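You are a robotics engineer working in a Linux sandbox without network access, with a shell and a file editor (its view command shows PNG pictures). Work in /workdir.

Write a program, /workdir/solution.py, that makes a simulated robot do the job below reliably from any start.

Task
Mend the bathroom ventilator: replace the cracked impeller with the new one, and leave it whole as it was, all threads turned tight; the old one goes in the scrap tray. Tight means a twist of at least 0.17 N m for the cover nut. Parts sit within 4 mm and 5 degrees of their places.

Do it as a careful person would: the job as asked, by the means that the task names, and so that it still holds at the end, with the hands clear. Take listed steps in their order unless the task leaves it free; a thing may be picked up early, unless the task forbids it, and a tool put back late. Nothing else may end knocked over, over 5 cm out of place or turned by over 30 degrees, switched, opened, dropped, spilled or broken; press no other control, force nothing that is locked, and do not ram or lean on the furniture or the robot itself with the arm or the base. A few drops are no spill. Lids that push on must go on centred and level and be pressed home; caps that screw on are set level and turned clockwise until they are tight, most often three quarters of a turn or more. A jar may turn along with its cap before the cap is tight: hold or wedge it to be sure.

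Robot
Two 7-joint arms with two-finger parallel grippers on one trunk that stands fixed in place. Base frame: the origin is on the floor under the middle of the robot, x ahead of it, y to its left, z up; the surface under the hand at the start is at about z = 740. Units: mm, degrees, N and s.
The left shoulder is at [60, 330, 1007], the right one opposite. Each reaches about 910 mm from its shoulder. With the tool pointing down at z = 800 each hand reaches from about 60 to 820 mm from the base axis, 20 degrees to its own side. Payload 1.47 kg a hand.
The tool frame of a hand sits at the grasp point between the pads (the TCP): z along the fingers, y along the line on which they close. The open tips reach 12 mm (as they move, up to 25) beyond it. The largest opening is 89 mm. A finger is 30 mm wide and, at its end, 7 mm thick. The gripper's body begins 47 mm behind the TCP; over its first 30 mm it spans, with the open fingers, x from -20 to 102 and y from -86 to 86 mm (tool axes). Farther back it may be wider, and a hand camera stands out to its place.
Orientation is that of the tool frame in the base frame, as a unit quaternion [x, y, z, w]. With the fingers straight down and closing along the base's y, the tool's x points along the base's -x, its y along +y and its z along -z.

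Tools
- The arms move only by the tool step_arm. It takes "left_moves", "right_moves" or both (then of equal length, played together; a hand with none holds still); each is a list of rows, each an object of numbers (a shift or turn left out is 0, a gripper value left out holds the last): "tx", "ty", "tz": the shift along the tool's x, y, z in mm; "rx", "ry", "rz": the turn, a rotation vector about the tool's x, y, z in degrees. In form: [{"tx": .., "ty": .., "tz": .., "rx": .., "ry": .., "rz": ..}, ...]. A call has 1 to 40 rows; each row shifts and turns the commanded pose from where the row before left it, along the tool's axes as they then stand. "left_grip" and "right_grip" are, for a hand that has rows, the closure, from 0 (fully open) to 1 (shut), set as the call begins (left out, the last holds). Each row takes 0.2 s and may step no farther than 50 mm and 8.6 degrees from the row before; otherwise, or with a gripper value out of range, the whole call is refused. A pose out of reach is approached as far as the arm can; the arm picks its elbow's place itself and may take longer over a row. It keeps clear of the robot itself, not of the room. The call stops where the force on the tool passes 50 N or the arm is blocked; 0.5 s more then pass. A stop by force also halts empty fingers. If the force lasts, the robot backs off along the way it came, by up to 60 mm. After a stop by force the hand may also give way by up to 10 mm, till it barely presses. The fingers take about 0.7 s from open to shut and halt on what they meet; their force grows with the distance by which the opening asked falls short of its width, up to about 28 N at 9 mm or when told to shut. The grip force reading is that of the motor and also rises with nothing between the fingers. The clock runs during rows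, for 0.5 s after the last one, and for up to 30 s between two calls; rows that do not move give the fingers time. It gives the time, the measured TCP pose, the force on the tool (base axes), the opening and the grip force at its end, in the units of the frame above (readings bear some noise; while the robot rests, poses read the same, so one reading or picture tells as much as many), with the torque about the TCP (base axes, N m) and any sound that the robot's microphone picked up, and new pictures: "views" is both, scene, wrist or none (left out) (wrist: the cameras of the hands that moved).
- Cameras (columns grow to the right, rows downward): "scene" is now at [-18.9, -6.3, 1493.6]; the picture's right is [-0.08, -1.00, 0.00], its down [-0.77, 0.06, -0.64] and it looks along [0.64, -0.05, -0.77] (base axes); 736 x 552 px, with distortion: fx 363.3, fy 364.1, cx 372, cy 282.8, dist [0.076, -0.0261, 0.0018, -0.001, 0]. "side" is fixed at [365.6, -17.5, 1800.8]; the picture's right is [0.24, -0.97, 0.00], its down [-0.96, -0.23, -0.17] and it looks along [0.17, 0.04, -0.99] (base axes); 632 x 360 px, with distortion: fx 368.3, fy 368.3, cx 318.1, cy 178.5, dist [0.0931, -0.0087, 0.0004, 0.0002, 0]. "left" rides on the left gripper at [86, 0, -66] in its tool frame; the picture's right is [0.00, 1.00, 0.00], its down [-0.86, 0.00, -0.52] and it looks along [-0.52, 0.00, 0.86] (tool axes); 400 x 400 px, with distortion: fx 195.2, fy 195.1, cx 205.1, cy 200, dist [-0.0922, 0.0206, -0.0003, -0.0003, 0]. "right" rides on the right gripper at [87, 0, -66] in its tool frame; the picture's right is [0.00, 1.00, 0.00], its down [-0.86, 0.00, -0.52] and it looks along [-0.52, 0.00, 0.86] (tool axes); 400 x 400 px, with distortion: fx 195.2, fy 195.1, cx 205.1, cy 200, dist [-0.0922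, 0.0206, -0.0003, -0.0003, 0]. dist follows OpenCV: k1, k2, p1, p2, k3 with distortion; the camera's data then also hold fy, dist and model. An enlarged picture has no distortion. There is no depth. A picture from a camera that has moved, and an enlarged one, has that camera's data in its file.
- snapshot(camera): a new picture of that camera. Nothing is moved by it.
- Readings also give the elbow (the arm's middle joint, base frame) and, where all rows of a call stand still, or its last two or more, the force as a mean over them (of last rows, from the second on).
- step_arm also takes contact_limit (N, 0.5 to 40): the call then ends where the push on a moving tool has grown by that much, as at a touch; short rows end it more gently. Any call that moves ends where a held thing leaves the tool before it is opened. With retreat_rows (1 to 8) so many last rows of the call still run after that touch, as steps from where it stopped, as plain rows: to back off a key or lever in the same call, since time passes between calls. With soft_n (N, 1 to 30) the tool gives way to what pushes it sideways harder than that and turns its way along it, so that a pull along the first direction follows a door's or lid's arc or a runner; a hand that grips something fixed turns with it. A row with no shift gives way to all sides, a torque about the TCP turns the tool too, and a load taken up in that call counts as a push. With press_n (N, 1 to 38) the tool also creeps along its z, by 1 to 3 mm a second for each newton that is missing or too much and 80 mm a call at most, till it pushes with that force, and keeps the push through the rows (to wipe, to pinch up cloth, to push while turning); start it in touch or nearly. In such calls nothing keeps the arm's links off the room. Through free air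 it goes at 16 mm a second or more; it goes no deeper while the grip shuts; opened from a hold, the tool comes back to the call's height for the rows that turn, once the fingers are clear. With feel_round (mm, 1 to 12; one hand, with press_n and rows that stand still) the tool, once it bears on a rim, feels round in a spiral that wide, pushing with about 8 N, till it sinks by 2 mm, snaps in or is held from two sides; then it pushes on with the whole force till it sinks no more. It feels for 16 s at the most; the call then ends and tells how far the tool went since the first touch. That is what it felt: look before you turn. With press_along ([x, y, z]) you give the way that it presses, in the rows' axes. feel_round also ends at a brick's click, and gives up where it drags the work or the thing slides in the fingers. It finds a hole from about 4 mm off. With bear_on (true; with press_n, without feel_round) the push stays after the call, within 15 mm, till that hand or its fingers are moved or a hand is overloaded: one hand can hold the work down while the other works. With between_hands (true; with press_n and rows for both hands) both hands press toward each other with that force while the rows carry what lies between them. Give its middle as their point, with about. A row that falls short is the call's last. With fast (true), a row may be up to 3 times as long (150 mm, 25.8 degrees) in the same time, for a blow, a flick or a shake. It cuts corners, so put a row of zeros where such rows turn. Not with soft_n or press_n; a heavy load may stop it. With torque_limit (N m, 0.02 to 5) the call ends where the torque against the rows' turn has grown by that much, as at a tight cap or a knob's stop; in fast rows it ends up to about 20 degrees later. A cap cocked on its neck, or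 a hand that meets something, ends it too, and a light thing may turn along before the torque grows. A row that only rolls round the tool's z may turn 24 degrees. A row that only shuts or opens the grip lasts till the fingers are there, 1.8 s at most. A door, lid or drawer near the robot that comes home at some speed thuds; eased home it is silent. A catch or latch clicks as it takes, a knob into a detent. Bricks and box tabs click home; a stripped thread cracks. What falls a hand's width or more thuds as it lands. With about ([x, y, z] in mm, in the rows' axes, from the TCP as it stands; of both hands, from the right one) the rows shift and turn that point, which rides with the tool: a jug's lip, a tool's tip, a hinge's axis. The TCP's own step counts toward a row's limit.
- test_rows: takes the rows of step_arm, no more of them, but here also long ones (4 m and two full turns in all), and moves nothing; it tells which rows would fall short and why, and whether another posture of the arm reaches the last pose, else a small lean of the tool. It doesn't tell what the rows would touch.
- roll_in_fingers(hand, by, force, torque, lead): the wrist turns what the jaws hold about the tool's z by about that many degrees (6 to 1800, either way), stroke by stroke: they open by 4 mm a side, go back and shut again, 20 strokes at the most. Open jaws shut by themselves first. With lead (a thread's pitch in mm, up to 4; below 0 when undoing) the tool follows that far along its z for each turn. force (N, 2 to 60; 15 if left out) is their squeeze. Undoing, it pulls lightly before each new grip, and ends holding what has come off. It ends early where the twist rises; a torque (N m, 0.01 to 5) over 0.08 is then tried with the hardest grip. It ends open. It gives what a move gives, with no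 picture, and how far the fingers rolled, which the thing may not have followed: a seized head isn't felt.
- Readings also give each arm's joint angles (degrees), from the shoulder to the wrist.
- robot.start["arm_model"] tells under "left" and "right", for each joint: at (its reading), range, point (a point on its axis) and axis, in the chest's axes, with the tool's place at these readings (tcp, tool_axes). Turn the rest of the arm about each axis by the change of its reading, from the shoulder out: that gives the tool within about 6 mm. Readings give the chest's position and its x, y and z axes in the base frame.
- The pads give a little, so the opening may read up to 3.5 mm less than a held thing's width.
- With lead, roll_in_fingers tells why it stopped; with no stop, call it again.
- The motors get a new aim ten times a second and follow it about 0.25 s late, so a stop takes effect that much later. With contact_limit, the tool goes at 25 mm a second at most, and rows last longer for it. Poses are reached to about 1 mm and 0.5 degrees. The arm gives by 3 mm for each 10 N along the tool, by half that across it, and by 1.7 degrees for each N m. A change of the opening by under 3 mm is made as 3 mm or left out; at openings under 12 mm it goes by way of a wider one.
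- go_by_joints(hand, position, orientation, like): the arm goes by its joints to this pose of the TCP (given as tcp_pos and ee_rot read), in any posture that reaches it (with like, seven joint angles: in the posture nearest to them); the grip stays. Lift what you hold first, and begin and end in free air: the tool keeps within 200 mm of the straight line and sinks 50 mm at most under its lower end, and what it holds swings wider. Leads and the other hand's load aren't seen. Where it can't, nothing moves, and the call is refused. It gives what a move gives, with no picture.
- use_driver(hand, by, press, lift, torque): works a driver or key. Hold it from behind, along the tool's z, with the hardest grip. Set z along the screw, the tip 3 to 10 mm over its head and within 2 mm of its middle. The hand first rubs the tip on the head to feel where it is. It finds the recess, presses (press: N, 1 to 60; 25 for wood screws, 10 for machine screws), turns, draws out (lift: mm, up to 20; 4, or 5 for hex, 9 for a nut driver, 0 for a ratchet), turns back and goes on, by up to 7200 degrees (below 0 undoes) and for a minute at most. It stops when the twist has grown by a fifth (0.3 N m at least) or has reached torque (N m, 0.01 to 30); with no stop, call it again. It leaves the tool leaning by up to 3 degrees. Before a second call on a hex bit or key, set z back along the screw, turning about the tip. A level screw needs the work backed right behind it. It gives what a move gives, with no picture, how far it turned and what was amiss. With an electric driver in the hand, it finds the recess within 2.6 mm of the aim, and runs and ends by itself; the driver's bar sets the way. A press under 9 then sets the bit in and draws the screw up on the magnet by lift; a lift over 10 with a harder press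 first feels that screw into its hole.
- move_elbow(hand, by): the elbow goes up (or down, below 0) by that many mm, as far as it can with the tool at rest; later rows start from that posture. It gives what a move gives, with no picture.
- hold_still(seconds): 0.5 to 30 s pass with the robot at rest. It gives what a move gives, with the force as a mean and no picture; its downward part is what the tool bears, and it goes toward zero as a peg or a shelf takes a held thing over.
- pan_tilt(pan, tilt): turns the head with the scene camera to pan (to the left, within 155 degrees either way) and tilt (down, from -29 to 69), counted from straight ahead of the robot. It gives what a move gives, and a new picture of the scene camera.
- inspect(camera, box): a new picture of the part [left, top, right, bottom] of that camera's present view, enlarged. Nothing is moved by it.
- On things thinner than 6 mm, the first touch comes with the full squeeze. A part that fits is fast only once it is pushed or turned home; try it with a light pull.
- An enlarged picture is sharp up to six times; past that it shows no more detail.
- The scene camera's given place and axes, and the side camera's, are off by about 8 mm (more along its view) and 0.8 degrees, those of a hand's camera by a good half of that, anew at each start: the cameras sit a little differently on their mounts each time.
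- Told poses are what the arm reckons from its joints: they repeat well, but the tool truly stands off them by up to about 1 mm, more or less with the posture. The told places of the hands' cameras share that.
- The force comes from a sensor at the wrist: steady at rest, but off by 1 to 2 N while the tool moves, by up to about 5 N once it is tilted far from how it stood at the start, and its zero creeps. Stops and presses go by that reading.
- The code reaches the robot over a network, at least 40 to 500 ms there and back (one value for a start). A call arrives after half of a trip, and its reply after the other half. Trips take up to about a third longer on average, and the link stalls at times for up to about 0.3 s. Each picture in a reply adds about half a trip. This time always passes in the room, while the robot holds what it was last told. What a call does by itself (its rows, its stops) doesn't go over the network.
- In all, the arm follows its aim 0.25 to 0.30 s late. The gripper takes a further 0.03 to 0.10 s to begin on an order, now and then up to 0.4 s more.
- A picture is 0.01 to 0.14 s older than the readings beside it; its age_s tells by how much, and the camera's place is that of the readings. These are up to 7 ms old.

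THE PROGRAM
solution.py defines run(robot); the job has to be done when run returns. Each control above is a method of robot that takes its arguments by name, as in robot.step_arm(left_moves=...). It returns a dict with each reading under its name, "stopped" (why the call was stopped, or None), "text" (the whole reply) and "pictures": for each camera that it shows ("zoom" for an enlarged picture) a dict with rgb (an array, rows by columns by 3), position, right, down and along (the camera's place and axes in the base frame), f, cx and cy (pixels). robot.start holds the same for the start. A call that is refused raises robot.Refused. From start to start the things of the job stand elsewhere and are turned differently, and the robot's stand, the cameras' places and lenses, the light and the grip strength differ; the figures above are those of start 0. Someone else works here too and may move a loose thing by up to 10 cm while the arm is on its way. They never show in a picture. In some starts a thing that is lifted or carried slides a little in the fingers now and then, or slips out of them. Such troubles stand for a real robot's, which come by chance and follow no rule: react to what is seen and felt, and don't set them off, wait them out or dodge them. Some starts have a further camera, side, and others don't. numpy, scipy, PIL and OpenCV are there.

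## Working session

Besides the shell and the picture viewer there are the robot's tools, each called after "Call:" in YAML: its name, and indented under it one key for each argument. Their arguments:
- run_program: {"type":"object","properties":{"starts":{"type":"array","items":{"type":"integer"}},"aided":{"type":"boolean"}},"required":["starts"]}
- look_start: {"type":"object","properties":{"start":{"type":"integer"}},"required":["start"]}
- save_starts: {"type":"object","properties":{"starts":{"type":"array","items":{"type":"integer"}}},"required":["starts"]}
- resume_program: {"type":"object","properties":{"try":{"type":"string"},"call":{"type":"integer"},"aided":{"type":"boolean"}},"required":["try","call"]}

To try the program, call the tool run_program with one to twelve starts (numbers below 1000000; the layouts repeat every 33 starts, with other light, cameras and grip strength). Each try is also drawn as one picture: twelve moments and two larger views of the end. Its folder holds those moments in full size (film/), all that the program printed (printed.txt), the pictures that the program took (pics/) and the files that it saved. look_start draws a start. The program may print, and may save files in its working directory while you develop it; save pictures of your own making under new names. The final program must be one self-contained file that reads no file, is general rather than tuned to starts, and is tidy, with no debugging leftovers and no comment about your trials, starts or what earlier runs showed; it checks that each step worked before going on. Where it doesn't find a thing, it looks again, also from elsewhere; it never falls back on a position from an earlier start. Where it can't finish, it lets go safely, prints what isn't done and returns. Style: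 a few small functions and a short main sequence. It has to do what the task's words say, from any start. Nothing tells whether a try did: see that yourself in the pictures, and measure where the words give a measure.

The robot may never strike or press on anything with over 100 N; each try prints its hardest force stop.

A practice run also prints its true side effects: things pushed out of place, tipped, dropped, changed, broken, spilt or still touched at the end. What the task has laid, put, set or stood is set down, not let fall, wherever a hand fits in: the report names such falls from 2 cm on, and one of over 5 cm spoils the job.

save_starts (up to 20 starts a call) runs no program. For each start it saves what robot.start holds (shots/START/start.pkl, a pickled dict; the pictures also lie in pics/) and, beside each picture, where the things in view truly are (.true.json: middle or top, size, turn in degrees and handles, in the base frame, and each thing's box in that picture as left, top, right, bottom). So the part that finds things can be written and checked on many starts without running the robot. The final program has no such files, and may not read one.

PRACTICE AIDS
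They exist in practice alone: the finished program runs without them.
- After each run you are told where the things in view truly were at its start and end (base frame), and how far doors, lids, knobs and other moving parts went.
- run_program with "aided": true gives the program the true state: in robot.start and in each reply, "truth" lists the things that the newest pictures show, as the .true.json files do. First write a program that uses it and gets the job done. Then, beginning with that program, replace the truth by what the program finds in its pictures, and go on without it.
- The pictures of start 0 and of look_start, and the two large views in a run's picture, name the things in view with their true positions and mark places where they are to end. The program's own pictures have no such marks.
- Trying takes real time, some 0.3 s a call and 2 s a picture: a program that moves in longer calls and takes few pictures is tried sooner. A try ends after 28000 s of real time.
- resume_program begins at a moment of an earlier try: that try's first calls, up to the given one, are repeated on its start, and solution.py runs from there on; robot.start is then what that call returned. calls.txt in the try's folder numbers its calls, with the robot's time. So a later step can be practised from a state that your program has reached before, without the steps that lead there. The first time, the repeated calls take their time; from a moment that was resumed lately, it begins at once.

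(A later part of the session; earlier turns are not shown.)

Call:
run_program:
  starts: [601,602,603,604,605,606]

```text
start 601: the program ran to its end; ended at 1022 s after 439 calls; force stops 0; side effects: none; picture: runs/052_start601/film.png
truly, at the start (base frame, mm): new impeller middle [502.0, 12.0, 762.0], turned 167.0 degrees; inlet ring middle [695.0, 140.0, 814.0], turned -90.0 degrees; dust filter middle [695.0, 140.0, 829.0], turned -90.0 degrees; louvred cover middle [695.0, 140.0, 836.0], turned -90.0 degrees; cover nut middle [636.0, 199.0, 855.0], turned -90.0 degrees; cover nut middle [754.0, 81.0, 855.0], turned -90.0 degrees; scrap top [605.0, -200.0, 753.0], turned -90.0 degrees; letter box door of flat 6 middle [292.0, -446.0, 1132.0], turned to 0.0 degrees (shut 0.0, open 88.0); letter flap of flat 8 middle [292.0, -446.0, 1040.0], turned to -0.0 degrees (shut 0.0, open 80.0); letter flap of flat 6 middle [292.0, -446.0, 1165.0], turned to -0.0 degrees (shut 0.0, open 80.0); letter box door of flat 8 middle [292.0, -446.0, 1007.0], turned to 0.0 degrees (shut 0.0, open 88.0); letter box lock of flat 5 middle [462.0, -460.0, 1115.0], turned to 0.0 degrees (shut 0.0, open 90.0); letter box lock of flat 7 middle [462.0, -460.0, 990.0], turned to 0.0 degrees (shut 0.0, open 90.0); letter box door of flat 5 middle [562.0, -446.0, 1132.0], turned to 0.0 degrees (shut 0.0, open 88.0); letter flap of flat 7 middle [562.0, -446.0, 1040.0], turned to -0.0 degrees (shut 0.0, open 80.0); letter box lock of flat 6 middle [192.0, -460.0, 1115.0], turned to 0.0 degrees (shut 0.0, open 90.0)
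truly, at the end (base frame, mm): new impeller middle [697.0, 139.0, 784.0], turned 161.0 degrees; inlet ring middle [696.0, 140.0, 814.0], turned -90.0 degrees; dust filter middle [695.0, 140.0, 829.0], turned -90.0 degrees; louvred cover middle [696.0, 140.0, 836.0], turned -90.0 degrees; cover nut middle [637.0, 199.0, 855.0], turned 28.0 degrees; cover nut middle [755.0, 81.0, 855.0], turned -31.0 degrees; cracked impeller middle [608.0, -204.0, 766.0], turned -179.0 degrees; scrap top [605.0, -200.0, 753.0], turned -90.0 degrees; letter box door of flat 8 middle [292.0, -446.0, 1007.0], turned to 0.0 degrees (shut 0.0, open 88.0); letter flap of flat 8 middle [292.0, -446.0, 1040.0], turned to -0.0 degrees (shut 0.0, open 80.0); letter box door of flat 6 middle [292.0, -446.0, 1132.0], turned to 0.0 degrees (shut 0.0, open 88.0); letter flap of flat 6 middle [292.0, -446.0, 1165.0], turned to -0.0 degrees (shut 0.0, open 80.0); letter box lock of flat 7 middle [462.0, -460.0, 990.0], turned to 0.0 degrees (shut 0.0, open 90.0); letter box lock of flat 8 middle [192.0, -460.0, 990.0], turned to 0.0 degrees (shut 0.0, open 90.0); letter box lock of flat 5 middle [462.0, -460.0, 1115.0], turned to 0.0 degrees (shut 0.0, open 90.0); letter box lock of flat 6 middle [192.0, -460.0, 1115.0], turned to 0.0 degrees (shut 0.0, open 90.0)
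truly, parts that move: letter box door of flat 6 turns from 0 (shut) to 88 (open) degrees: 0 at the start, 0 to 0 on the way, 0 at the end; letter flap of flat 8 turns from 0 (shut) to 80 (open) degrees: -0 at the start, -0 to -0 on the way, -0 at the end; letter flap of flat 6 turns from 0 (shut) to 80 (open) degrees: -0 at the start, -0 to -0 on the way, -0 at the end; letter box door of flat 8 turns from 0 (shut) to 88 (open) degrees: 0 at the start, 0 to 0 on the way, 0 at the end; letter box lock of flat 5 turns from 0 (shut) to 90 (open) degrees: 0 at the start, 0 to 0 on the way, 0 at the end; letter box lock of flat 7 turns from 0 (shut) to 90 (open) degrees: 0 at the start, 0 to 0 on the way, 0 at the end; letter box door of flat 5 turns from 0 (shut) to 88 (open) degrees: 0 at the start, 0 to 0 on the way, 0 at the end; letter flap of flat 7 turns from 0 (shut) to 80 (open) degrees: -0 at the start, -0 to -0 on the way, -0 at the end

start 602: the program ran to its end; ended at 844 s after 444 calls; force stops 0; side effects: none; picture: runs/052_start602/film.png
truly, at the start (base frame, mm): new impeller middle [535.0, 69.0, 762.0], turned 91.0 degrees; inlet ring middle [695.0, 140.0, 814.0], turned -90.0 degrees; dust filter middle [695.0, 140.0, 829.0], turned -90.0 degrees; louvred cover middle [695.0, 140.0, 836.0], turned -90.0 degrees; cover nut middle [636.0, 199.0, 855.0], turned -90.0 degrees; cover nut middle [754.0, 81.0, 855.0], turned -90.0 degrees; scrap top [605.0, -200.0, 753.0], turned -90.0 degrees; scrap tray middle [605.0, -200.0, 762.0], turned -90.0 degrees; letter box lock of flat 7 middle [462.0, -460.0, 990.0], turned to 0.0 degrees (shut 0.0, open 90.0); letter box door of flat 7 middle [562.0, -446.0, 1007.0], turned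 to 0.0 degrees (shut 0.0, open 88.0); letter flap of flat 7 middle [562.0, -446.0, 1040.0], turned to -0.0 degrees (shut 0.0, open 80.0); letter box lock of flat 5 middle [462.0, -460.0, 1115.0], turned to 0.0 degrees (shut 0.0, open 90.0); letter box door of flat 8 middle [292.0, -446.0, 1007.0], turned to 0.0 degrees (shut 0.0, open 88.0); letter flap of flat 8 middle [292.0, -446.0, 1040.0], turned to -0.0 degrees (shut 0.0, open 80.0); letter box door of flat 5 middle [562.0, -446.0, 1132.0], turned to 0.0 degrees (shut 0.0, open 88.0); ventilator housing middle [695.0, 134.0, 807.0], turned -90.0 degrees
truly, at the end (base frame, mm): new impeller middle [694.0, 142.0, 784.0], turned -44.0 degrees; inlet ring middle [695.0, 142.0, 814.0], turned -89.0 degrees; dust filter middle [696.0, 141.0, 829.0], turned -89.0 degrees; louvred cover middle [696.0, 142.0, 836.0], turned -90.0 degrees; cover nut middle [636.0, 200.0, 855.0], turned 30.0 degrees; cover nut middle [754.0, 82.0, 855.0], turned -21.0 degrees; cracked impeller middle [606.0, -202.0, 766.0], turned -180.0 degrees; scrap top [605.0, -200.0, 753.0], turned -90.0 degrees; letter box door of flat 8 middle [292.0, -446.0, 1007.0], turned to 0.0 degrees (shut 0.0, open 88.0); letter flap of flat 8 middle [292.0, -446.0, 1040.0], turned to -0.0 degrees (shut 0.0, open 80.0); letter box door of flat 6 middle [292.0, -446.0, 1132.0], turned to 0.0 degrees (shut 0.0, open 88.0); letter flap of flat 6 middle [292.0, -446.0, 1165.0], turned to -0.0 degrees (shut 0.0, open 80.0); letter box lock of flat 7 middle [462.0, -460.0, 990.0], turned to 0.0 degrees (shut 0.0, open 90.0); letter box lock of flat 8 middle [192.0, -460.0, 990.0], turned to 0.0 degrees (shut 0.0, open 90.0); letter box lock of flat 5 middle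 [462.0, -460.0, 1115.0], turned to 0.0 degrees (shut 0.0, open 90.0); letter box door of flat 7 middle [562.0, -446.0, 1007.0], turned to 0.0 degrees (shut 0.0, open 88.0)
truly, parts that move: letter box lock of flat 7 turns from 0 (shut) to 90 (open) degrees: 0 at the start, 0 to 0 on the way, 0 at the end; letter box door of flat 7 turns from 0 (shut) to 88 (open) degrees: 0 at the start, 0 to 0 on the way, 0 at the end; letter flap of flat 7 turns from 0 (shut) to 80 (open) degrees: -0 at the start, -0 to -0 on the way, -0 at the end; letter box lock of flat 5 turns from 0 (shut) to 90 (open) degrees: 0 at the start, 0 to 0 on the way, 0 at the end; letter box door of flat 8 turns from 0 (shut) to 88 (open) degrees: 0 at the start, 0 to 0 on the way, 0 at the end; letter flap of flat 8 turns from 0 (shut) to 80 (open) degrees: -0 at the start, -0 to -0 on the way, -0 at the end; letter box door of flat 5 turns from 0 (shut) to 88 (open) degrees: 0 at the start, 0 to 0 on the way, 0 at the end; letter box door of flat 6 turns from 0 (shut) to 88 (open) degrees: 0 at the start, 0 to 0 on the way, 0 at the end

start 603: the program ran to its end; ended at 871 s after 440 calls; force stops 0; side effects: none; picture: runs/052_start603/film.png
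truly, at the start (base frame, mm): new impeller middle [471.0, 81.0, 762.0], turned -64.0 degrees; inlet ring middle [645.0, 40.0, 814.0], turned -90.0 degrees; dust filter middle [645.0, 40.0, 829.0], turned -90.0 degrees; louvred cover middle [645.0, 40.0, 836.0], turned -90.0 degrees; cover nut middle [586.0, 99.0, 855.0], turned -90.0 degrees; cover nut middle [704.0, -19.0, 855.0], turned -90.0 degrees; scrap top [555.0, -300.0, 753.0], turned -90.0 degrees; scrap tray middle [555.0, -300.0, 762.0], turned -90.0 degrees; letter box door of flat 7 middle [512.0, -546.0, 1007.0], turned to 0.0 degrees (shut 0.0, open 88.0); letter box lock of flat 7 middle [412.0, -560.0, 990.0], turned to 0.0 degrees (shut 0.0, open 90.0); letter flap of flat 7 middle [512.0, -546.0, 1040.0], turned to -0.0 degrees (shut 0.0, open 80.0); letter box lock of flat 5 middle [412.0, -560.0, 1115.0], turned to 0.0 degrees (shut 0.0, open 90.0); letter box door of flat 5 middle [512.0, -546.0, 1132.0], turned to 0.0 degrees (shut 0.0, open 88.0); letter box door of flat 8 middle [242.0, -546.0, 1007.0], turned to 0.0 degrees (shut 0.0, open 88.0); letter flap of flat 8 middle [242.0, -546.0, 1040.0], turned to -0.0 degrees (shut 0.0, open 80.0); letter flap of flat 5 middle [512.0, -546.0, 1165.0], turned to -0.0 degrees (shut 0.0, open 80.0)
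truly, at the end (base frame, mm): new impeller middle [646.0, 38.0, 784.0], turned 159.0 degrees; inlet ring middle [645.0, 38.0, 814.0], turned -90.0 degrees; dust filter middle [643.0, 39.0, 829.0], turned -90.0 degrees; louvred cover middle [646.0, 38.0, 836.0], turned -90.0 degrees; cover nut middle [586.0, 98.0, 855.0], turned -24.0 degrees; cover nut middle [704.0, -21.0, 855.0], turned -4.0 degrees; cracked impeller middle [556.0, -300.0, 766.0], turned 174.0 degrees; scrap top [555.0, -300.0, 753.0], turned -90.0 degrees; letter box door of flat 8 middle [242.0, -546.0, 1007.0], turned to 0.0 degrees (shut 0.0, open 88.0); letter flap of flat 8 middle [242.0, -546.0, 1040.0], turned to -0.0 degrees (shut 0.0, open 80.0); letter box lock of flat 7 middle [412.0, -560.0, 990.0], turned to 0.0 degrees (shut 0.0, open 90.0); letter box door of flat 6 middle [242.0, -546.0, 1132.0], turned to 0.0 degrees (shut 0.0, open 88.0); letter box door of flat 7 middle [512.0, -546.0, 1007.0], turned to 0.0 degrees (shut 0.0, open 88.0); letter flap of flat 7 middle [512.0, -546.0, 1040.0], turned to -0.0 degrees (shut 0.0, open 80.0); letter box lock of flat 8 middle [142.0, -560.0, 990.0], turned to 0.0 degrees (shut 0.0, open 90.0); letter box door of flat 5 middle [512.0, -546.0, 1132.0], turned to 0.0 degrees (shut 0.0, open 88.0)
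truly, parts that move: letter box door of flat 7 turns from 0 (shut) to 88 (open) degrees: 0 at the start, 0 to 0 on the way, 0 at the end; letter box lock of flat 7 turns from 0 (shut) to 90 (open) degrees: 0 at the start, 0 to 0 on the way, 0 at the end; letter flap of flat 7 turns from 0 (shut) to 80 (open) degrees: -0 at the start, -0 to -0 on the way, -0 at the end; letter box lock of flat 5 turns from 0 (shut) to 90 (open) degrees: 0 at the start, 0 to 0 on the way, 0 at the end; letter box door of flat 5 turns from 0 (shut) to 88 (open) degrees: 0 at the start, 0 to 0 on the way, 0 at the end; letter box door of flat 8 turns from 0 (shut) to 88 (open) degrees: 0 at the start, 0 to 0 on the way, 0 at the end; letter flap of flat 8 turns from 0 (shut) to 80 (open) degrees: -0 at the start, -0 to -0 on the way, -0 at the end; letter flap of flat 5 turns from 0 (shut) to 80 (open) degrees: -0 at the start, -0 to -0 on the way, -0 at the end

start 604: the program ran to its end; ended at 781 s after 420 calls; force stops 0; side effects: none; picture: runs/052_start604/film.png
truly, at the start (base frame, mm): new impeller middle [500.0, -118.0, 762.0], turned 14.0 degrees; inlet ring middle [645.0, 40.0, 814.0], turned -90.0 degrees; dust filter middle [645.0, 40.0, 829.0], turned -90.0 degrees; louvred cover middle [645.0, 40.0, 836.0], turned -90.0 degrees; cover nut middle [586.0, 99.0, 855.0], turned -90.0 degrees; cover nut middle [704.0, -19.0, 855.0], turned -90.0 degrees; scrap top [555.0, -300.0, 753.0], turned -90.0 degrees; letter box lock of flat 5 middle [412.0, -560.0, 1115.0], turned to 0.0 degrees (shut 0.0, open 90.0); letter box door of flat 6 middle [242.0, -546.0, 1132.0], turned to 0.0 degrees (shut 0.0, open 88.0); letter flap of flat 6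 middle [242.0, -546.0, 1165.0], turned to -0.0 degrees (shut 0.0, open 80.0); letter flap of flat 8 middle [242.0, -546.0, 1040.0], turned to -0.0 degrees (shut 0.0, open 80.0); letter box door of flat 5 middle [512.0, -546.0, 1132.0], turned to 0.0 degrees (shut 0.0, open 88.0); letter box door of flat 8 middle [242.0, -546.0, 1007.0], turned to 0.0 degrees (shut 0.0, open 88.0); letter flap of flat 5 middle [512.0, -546.0, 1165.0], turned to -0.0 degrees (shut 0.0, open 80.0); letter box lock of flat 7 middle [412.0, -560.0, 990.0], turned to 0.0 degrees (shut 0.0, open 90.0); letter flap of flat 7 middle [512.0, -546.0, 1040.0], turned to -0.0 degrees (shut 0.0, open 80.0)
truly, at the end (base frame, mm): new impeller middle [644.0, 40.0, 784.0], turned 14.0 degrees; inlet ring middle [645.0, 40.0, 814.0], turned -88.0 degrees; dust filter middle [645.0, 40.0, 829.0], turned -90.0 degrees; louvred cover middle [644.0, 41.0, 836.0], turned -90.0 degrees; cover nut middle [586.0, 99.0, 855.0], turned 43.0 degrees; cover nut middle [704.0, -19.0, 855.0], turned -7.0 degrees; cracked impeller middle [556.0, -303.0, 766.0], turned 175.0 degrees; scrap top [555.0, -300.0, 753.0], turned -90.0 degrees; letter box door of flat 8 middle [242.0, -546.0, 1007.0], turned to 0.0 degrees (shut 0.0, open 88.0); letter flap of flat 8 middle [242.0, -546.0, 1040.0], turned to -0.0 degrees (shut 0.0, open 80.0); letter box lock of flat 7 middle [412.0, -560.0, 990.0], turned to 0.0 degrees (shut 0.0, open 90.0); letter box door of flat 6 middle [242.0, -546.0, 1132.0], turned to 0.0 degrees (shut 0.0, open 88.0); letter box door of flat 7 middle [512.0, -546.0, 1007.0], turned to 0.0 degrees (shut 0.0, open 88.0); letter flap of flat 7 middle [512.0, -546.0, 1040.0], turned to -0.0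 degrees (shut 0.0, open 80.0); letter box lock of flat 8 middle [142.0, -560.0, 990.0], turned to 0.0 degrees (shut 0.0, open 90.0); letter box door of flat 5 middle [512.0, -546.0, 1132.0], turned to 0.0 degrees (shut 0.0, open 88.0)
truly, parts that move: letter box lock of flat 5 turns from 0 (shut) to 90 (open) degrees: 0 at the start, 0 to 0 on the way, 0 at the end; letter box door of flat 6 turns from 0 (shut) to 88 (open) degrees: 0 at the start, 0 to 0 on the way, 0 at the end; letter flap of flat 6 turns from 0 (shut) to 80 (open) degrees: -0 at the start, -0 to -0 on the way, -0 at the end; letter flap of flat 8 turns from 0 (shut) to 80 (open) degrees: -0 at the start, -0 to -0 on the way, -0 at the end; letter box door of flat 5 turns from 0 (shut) to 88 (open) degrees: 0 at the start, 0 to 0 on the way, 0 at the end; letter box door of flat 8 turns from 0 (shut) to 88 (open) degrees: 0 at the start, 0 to 0 on the way, 0 at the end; letter flap of flat 5 turns from 0 (shut) to 80 (open) degrees: -0 at the start, -0 to -0 on the way, -0 at the end; letter box lock of flat 7 turns from 0 (shut) to 90 (open) degrees: 0 at the start, 0 to 0 on the way, 0 at the end

start 605: the program ran to its end; ended at 852 s after 448 calls; force stops 0; side effects: none; picture: runs/052_start605/film.png
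truly, at the start (base frame, mm): new impeller middle [530.0, 58.0, 762.0], turned 15.0 degrees; inlet ring middle [695.0, 140.0, 814.0], turned -90.0 degrees; dust filter middle [695.0, 140.0, 829.0], turned -90.0 degrees; louvred cover middle [695.0, 140.0, 836.0], turned -90.0 degrees; cover nut middle [636.0, 199.0, 855.0], turned -90.0 degrees; cover nut middle [754.0, 81.0, 855.0], turned -90.0 degrees; scrap top [605.0, -200.0, 753.0], turned -90.0 degrees; scrap tray middle [605.0, -200.0, 762.0], turned -90.0 degrees; letter box lock of flat 7 middle [462.0, -460.0, 990.0], turned to 0.0 degrees (shut 0.0, open 90.0); letter flap of flat 7 middle [562.0, -446.0, 1040.0], turned to -0.0 degrees (shut 0.0, open 80.0); letter box door of flat 7 middle [562.0, -446.0, 1007.0], turned to 0.0 degrees (shut 0.0, open 88.0); letter box lock of flat 5 middle [462.0, -460.0, 1115.0], turned to 0.0 degrees (shut 0.0, open 90.0); letter box door of flat 5 middle [562.0, -446.0, 1132.0], turned to 0.0 degrees (shut 0.0, open 88.0); letter flap of flat 8 middle [292.0, -446.0, 1040.0], turned to -0.0 degrees (shut 0.0, open 80.0); letter box door of flat 8 middle [292.0, -446.0, 1007.0], turned to 0.0 degrees (shut 0.0, open 88.0); letter box door of flat 6 middle [292.0, -446.0, 1132.0], turned to 0.0 degrees (shut 0.0, open 88.0)
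truly, at the end (base frame, mm): new impeller middle [695.0, 141.0, 784.0], turned -120.0 degrees; inlet ring middle [695.0, 139.0, 814.0], turned -89.0 degrees; dust filter middle [696.0, 140.0, 829.0], turned -90.0 degrees; louvred cover middle [696.0, 139.0, 836.0], turned -90.0 degrees; cover nut middle [636.0, 199.0, 855.0], turned 30.0 degrees; cover nut middle [753.0, 80.0, 855.0], turned -23.0 degrees; cracked impeller middle [608.0, -201.0, 766.0], turned 180.0 degrees; scrap top [605.0, -200.0, 753.0], turned -90.0 degrees; letter box door of flat 8 middle [292.0, -446.0, 1007.0], turned to 0.0 degrees (shut 0.0, open 88.0); letter flap of flat 8 middle [292.0, -446.0, 1040.0], turned to -0.0 degrees (shut 0.0, open 80.0); letter box door of flat 6 middle [292.0, -446.0, 1132.0], turned to 0.0 degrees (shut 0.0, open 88.0); letter flap of flat 6 middle [292.0, -446.0, 1165.0], turned to -0.0 degrees (shut 0.0, open 80.0); letter box lock of flat 7 middle [462.0, -460.0, 990.0], turned to 0.0 degrees (shut 0.0, open 90.0); letter box lock of flat 8 middle [192.0, -460.0, 990.0], turned to 0.0 degrees (shut 0.0, open 90.0); letter box lock of flat 5 middle [462.0, -460.0, 1115.0], turned to 0.0 degrees (shut 0.0, open 90.0); letter box lock of flat 6 middle [192.0, -460.0, 1115.0], turned to 0.0 degrees (shut 0.0, open 90.0)
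truly, parts that move: letter box lock of flat 7 turns from 0 (shut) to 90 (open) degrees: 0 at the start, 0 to 0 on the way, 0 at the end; letter flap of flat 7 turns from 0 (shut) to 80 (open) degrees: -0 at the start, -0 to -0 on the way, -0 at the end; letter box door of flat 7 turns from 0 (shut) to 88 (open) degrees: 0 at the start, 0 to 0 on the way, 0 at the end; letter box lock of flat 5 turns from 0 (shut) to 90 (open) degrees: 0 at the start, 0 to 0 on the way, 0 at the end; letter box door of flat 5 turns from 0 (shut) to 88 (open) degrees: 0 at the start, 0 to 0 on the way, 0 at the end; letter flap of flat 8 turns from 0 (shut) to 80 (open) degrees: -0 at the start, -0 to -0 on the way, -0 at the end; letter box door of flat 8 turns from 0 (shut) to 88 (open) degrees: 0 at the start, 0 to 0 on the way, 0 at the end; letter box door of flat 6 turns from 0 (shut) to 88 (open) degrees: 0 at the start, 0 to 0 on the way, 0 at the end

start 606: the program ran to its end; ended at 822 s after 430 calls; force stops 0; side effects: none; picture: runs/052_start606/film.png
truly, at the start (base frame, mm): new impeller middle [444.0, 28.0, 761.0], turned 128.0 degrees; inlet ring middle [645.0, 90.0, 814.0], turned -90.0 degrees; dust filter middle [645.0, 90.0, 829.0], turned -90.0 degrees; louvred cover middle [645.0, 90.0, 836.0], turned -90.0 degrees; cover nut middle [586.0, 149.0, 855.0], turned -90.0 degrees; cover nut middle [704.0, 31.0, 855.0], turned -90.0 degrees; scrap top [527.0, -144.0, 753.0], turned -1.0 degrees; ventilator housing middle [645.0, 84.0, 807.0], turned -90.0 degrees; work board middle [615.0, 90.0, 744.0], turned -90.0 degrees; scrap tray middle [527.0, -144.0, 762.0], turned -1.0 degrees; letter box lock of flat 5 middle [412.0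, -510.0, 1115.0], turned to 0.0 degrees (shut 0.0, open 90.0); letter box door of flat 5 middle [512.0, -496.0, 1132.0], turned to 0.0 degrees (shut 0.0, open 88.0); letter box door of flat 6 middle [242.0, -496.0, 1132.0], turned to 0.0 degrees (shut 0.0, open 88.0); letter flap of flat 7 middle [512.0, -496.0, 1040.0], turned to -0.0 degrees (shut 0.0, open 80.0); letter flap of flat 8 middle [242.0, -496.0, 1040.0], turned to -0.0 degrees (shut 0.0, open 80.0); letter box lock of flat 7 middle [412.0, -510.0, 990.0], turned to 0.0 degrees (shut 0.0, open 90.0)
truly, at the end (base frame, mm): new impeller middle [643.0, 91.0, 784.0], turned -7.0 degrees; inlet ring middle [643.0, 91.0, 814.0], turned -89.0 degrees; dust filter middle [644.0, 89.0, 829.0], turned -89.0 degrees; louvred cover middle [645.0, 90.0, 836.0], turned -90.0 degrees; cover nut middle [585.0, 150.0, 855.0], turned -19.0 degrees; cover nut middle [703.0, 31.0, 855.0], turned -32.0 degrees; cracked impeller middle [529.0, -146.0, 766.0], turned 180.0 degrees; scrap top [527.0, -144.0, 753.0], turned -1.0 degrees; letter box door of flat 8 middle [242.0, -496.0, 1007.0], turned to 0.0 degrees (shut 0.0, open 88.0); letter flap of flat 8 middle [242.0, -496.0, 1040.0], turned to -0.0 degrees (shut 0.0, open 80.0); letter box lock of flat 7 middle [412.0, -510.0, 990.0], turned to 0.0 degrees (shut 0.0, open 90.0); letter box door of flat 6 middle [242.0, -496.0, 1132.0], turned to 0.0 degrees (shut 0.0, open 88.0); letter box lock of flat 5 middle [412.0, -510.0, 1115.0], turned to 0.0 degrees (shut 0.0, open 90.0); letter flap of flat 6 middle [242.0, -496.0, 1165.0], turned to -0.0 degrees (shut 0.0, open 80.0); letter box door of flat 7 middle [512.0, -496.0, 1007.0], turned to 0.0 degrees (shut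 0.0, open 88.0); letter flap of flat 7 middle [512.0, -496.0, 1040.0], turned to -0.0 degrees (shut 0.0, open 80.0)
truly, parts that move: letter box lock of flat 5 turns from 0 (shut) to 90 (open) degrees: 0 at the start, 0 to 0 on the way, 0 at the end; letter box door of flat 5 turns from 0 (shut) to 88 (open) degrees: 0 at the start, 0 to 0 on the way, 0 at the end; letter box door of flat 6 turns from 0 (shut) to 88 (open) degrees: 0 at the start, 0 to 0 on the way, 0 at the end; letter flap of flat 7 turns from 0 (shut) to 80 (open) degrees: -0 at the start, -0 to -0 on the way, -0 at the end; letter flap of flat 8 turns from 0 (shut) to 80 (open) degrees: -0 at the start, -0 to -0 on the way, -0 at the end; letter box lock of flat 7 turns from 0 (shut) to 90 (open) degrees: 0 at the start, 0 to 0 on the way, 0 at the end; letter box door of flat 8 turns from 0 (shut) to 88 (open) degrees: 0 at the start, 0 to 0 on the way, 0 at the end; letter flap of flat 6 turns from 0 (shut) to 80 (open) degrees: -0 at the start, -0 to -0 on the way, -0 at the end
```

View /workdir/runs/052_start603/film.png

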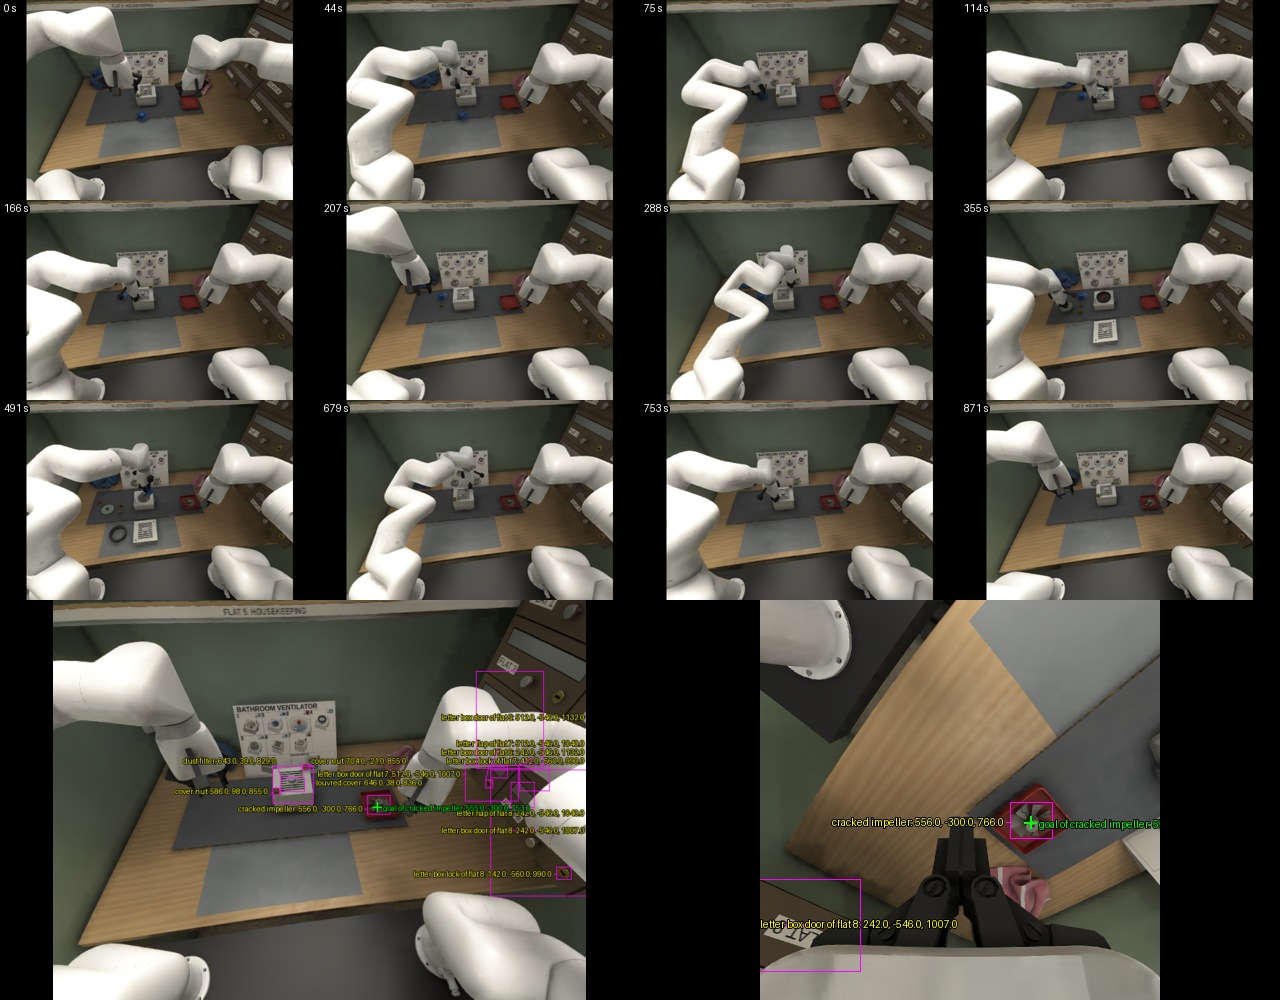

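```bash
cd /workdir; cat runs/052_*/printed.txt | wc -c; cmp solution.py dev/solution_v052.py
```

```text
0
```

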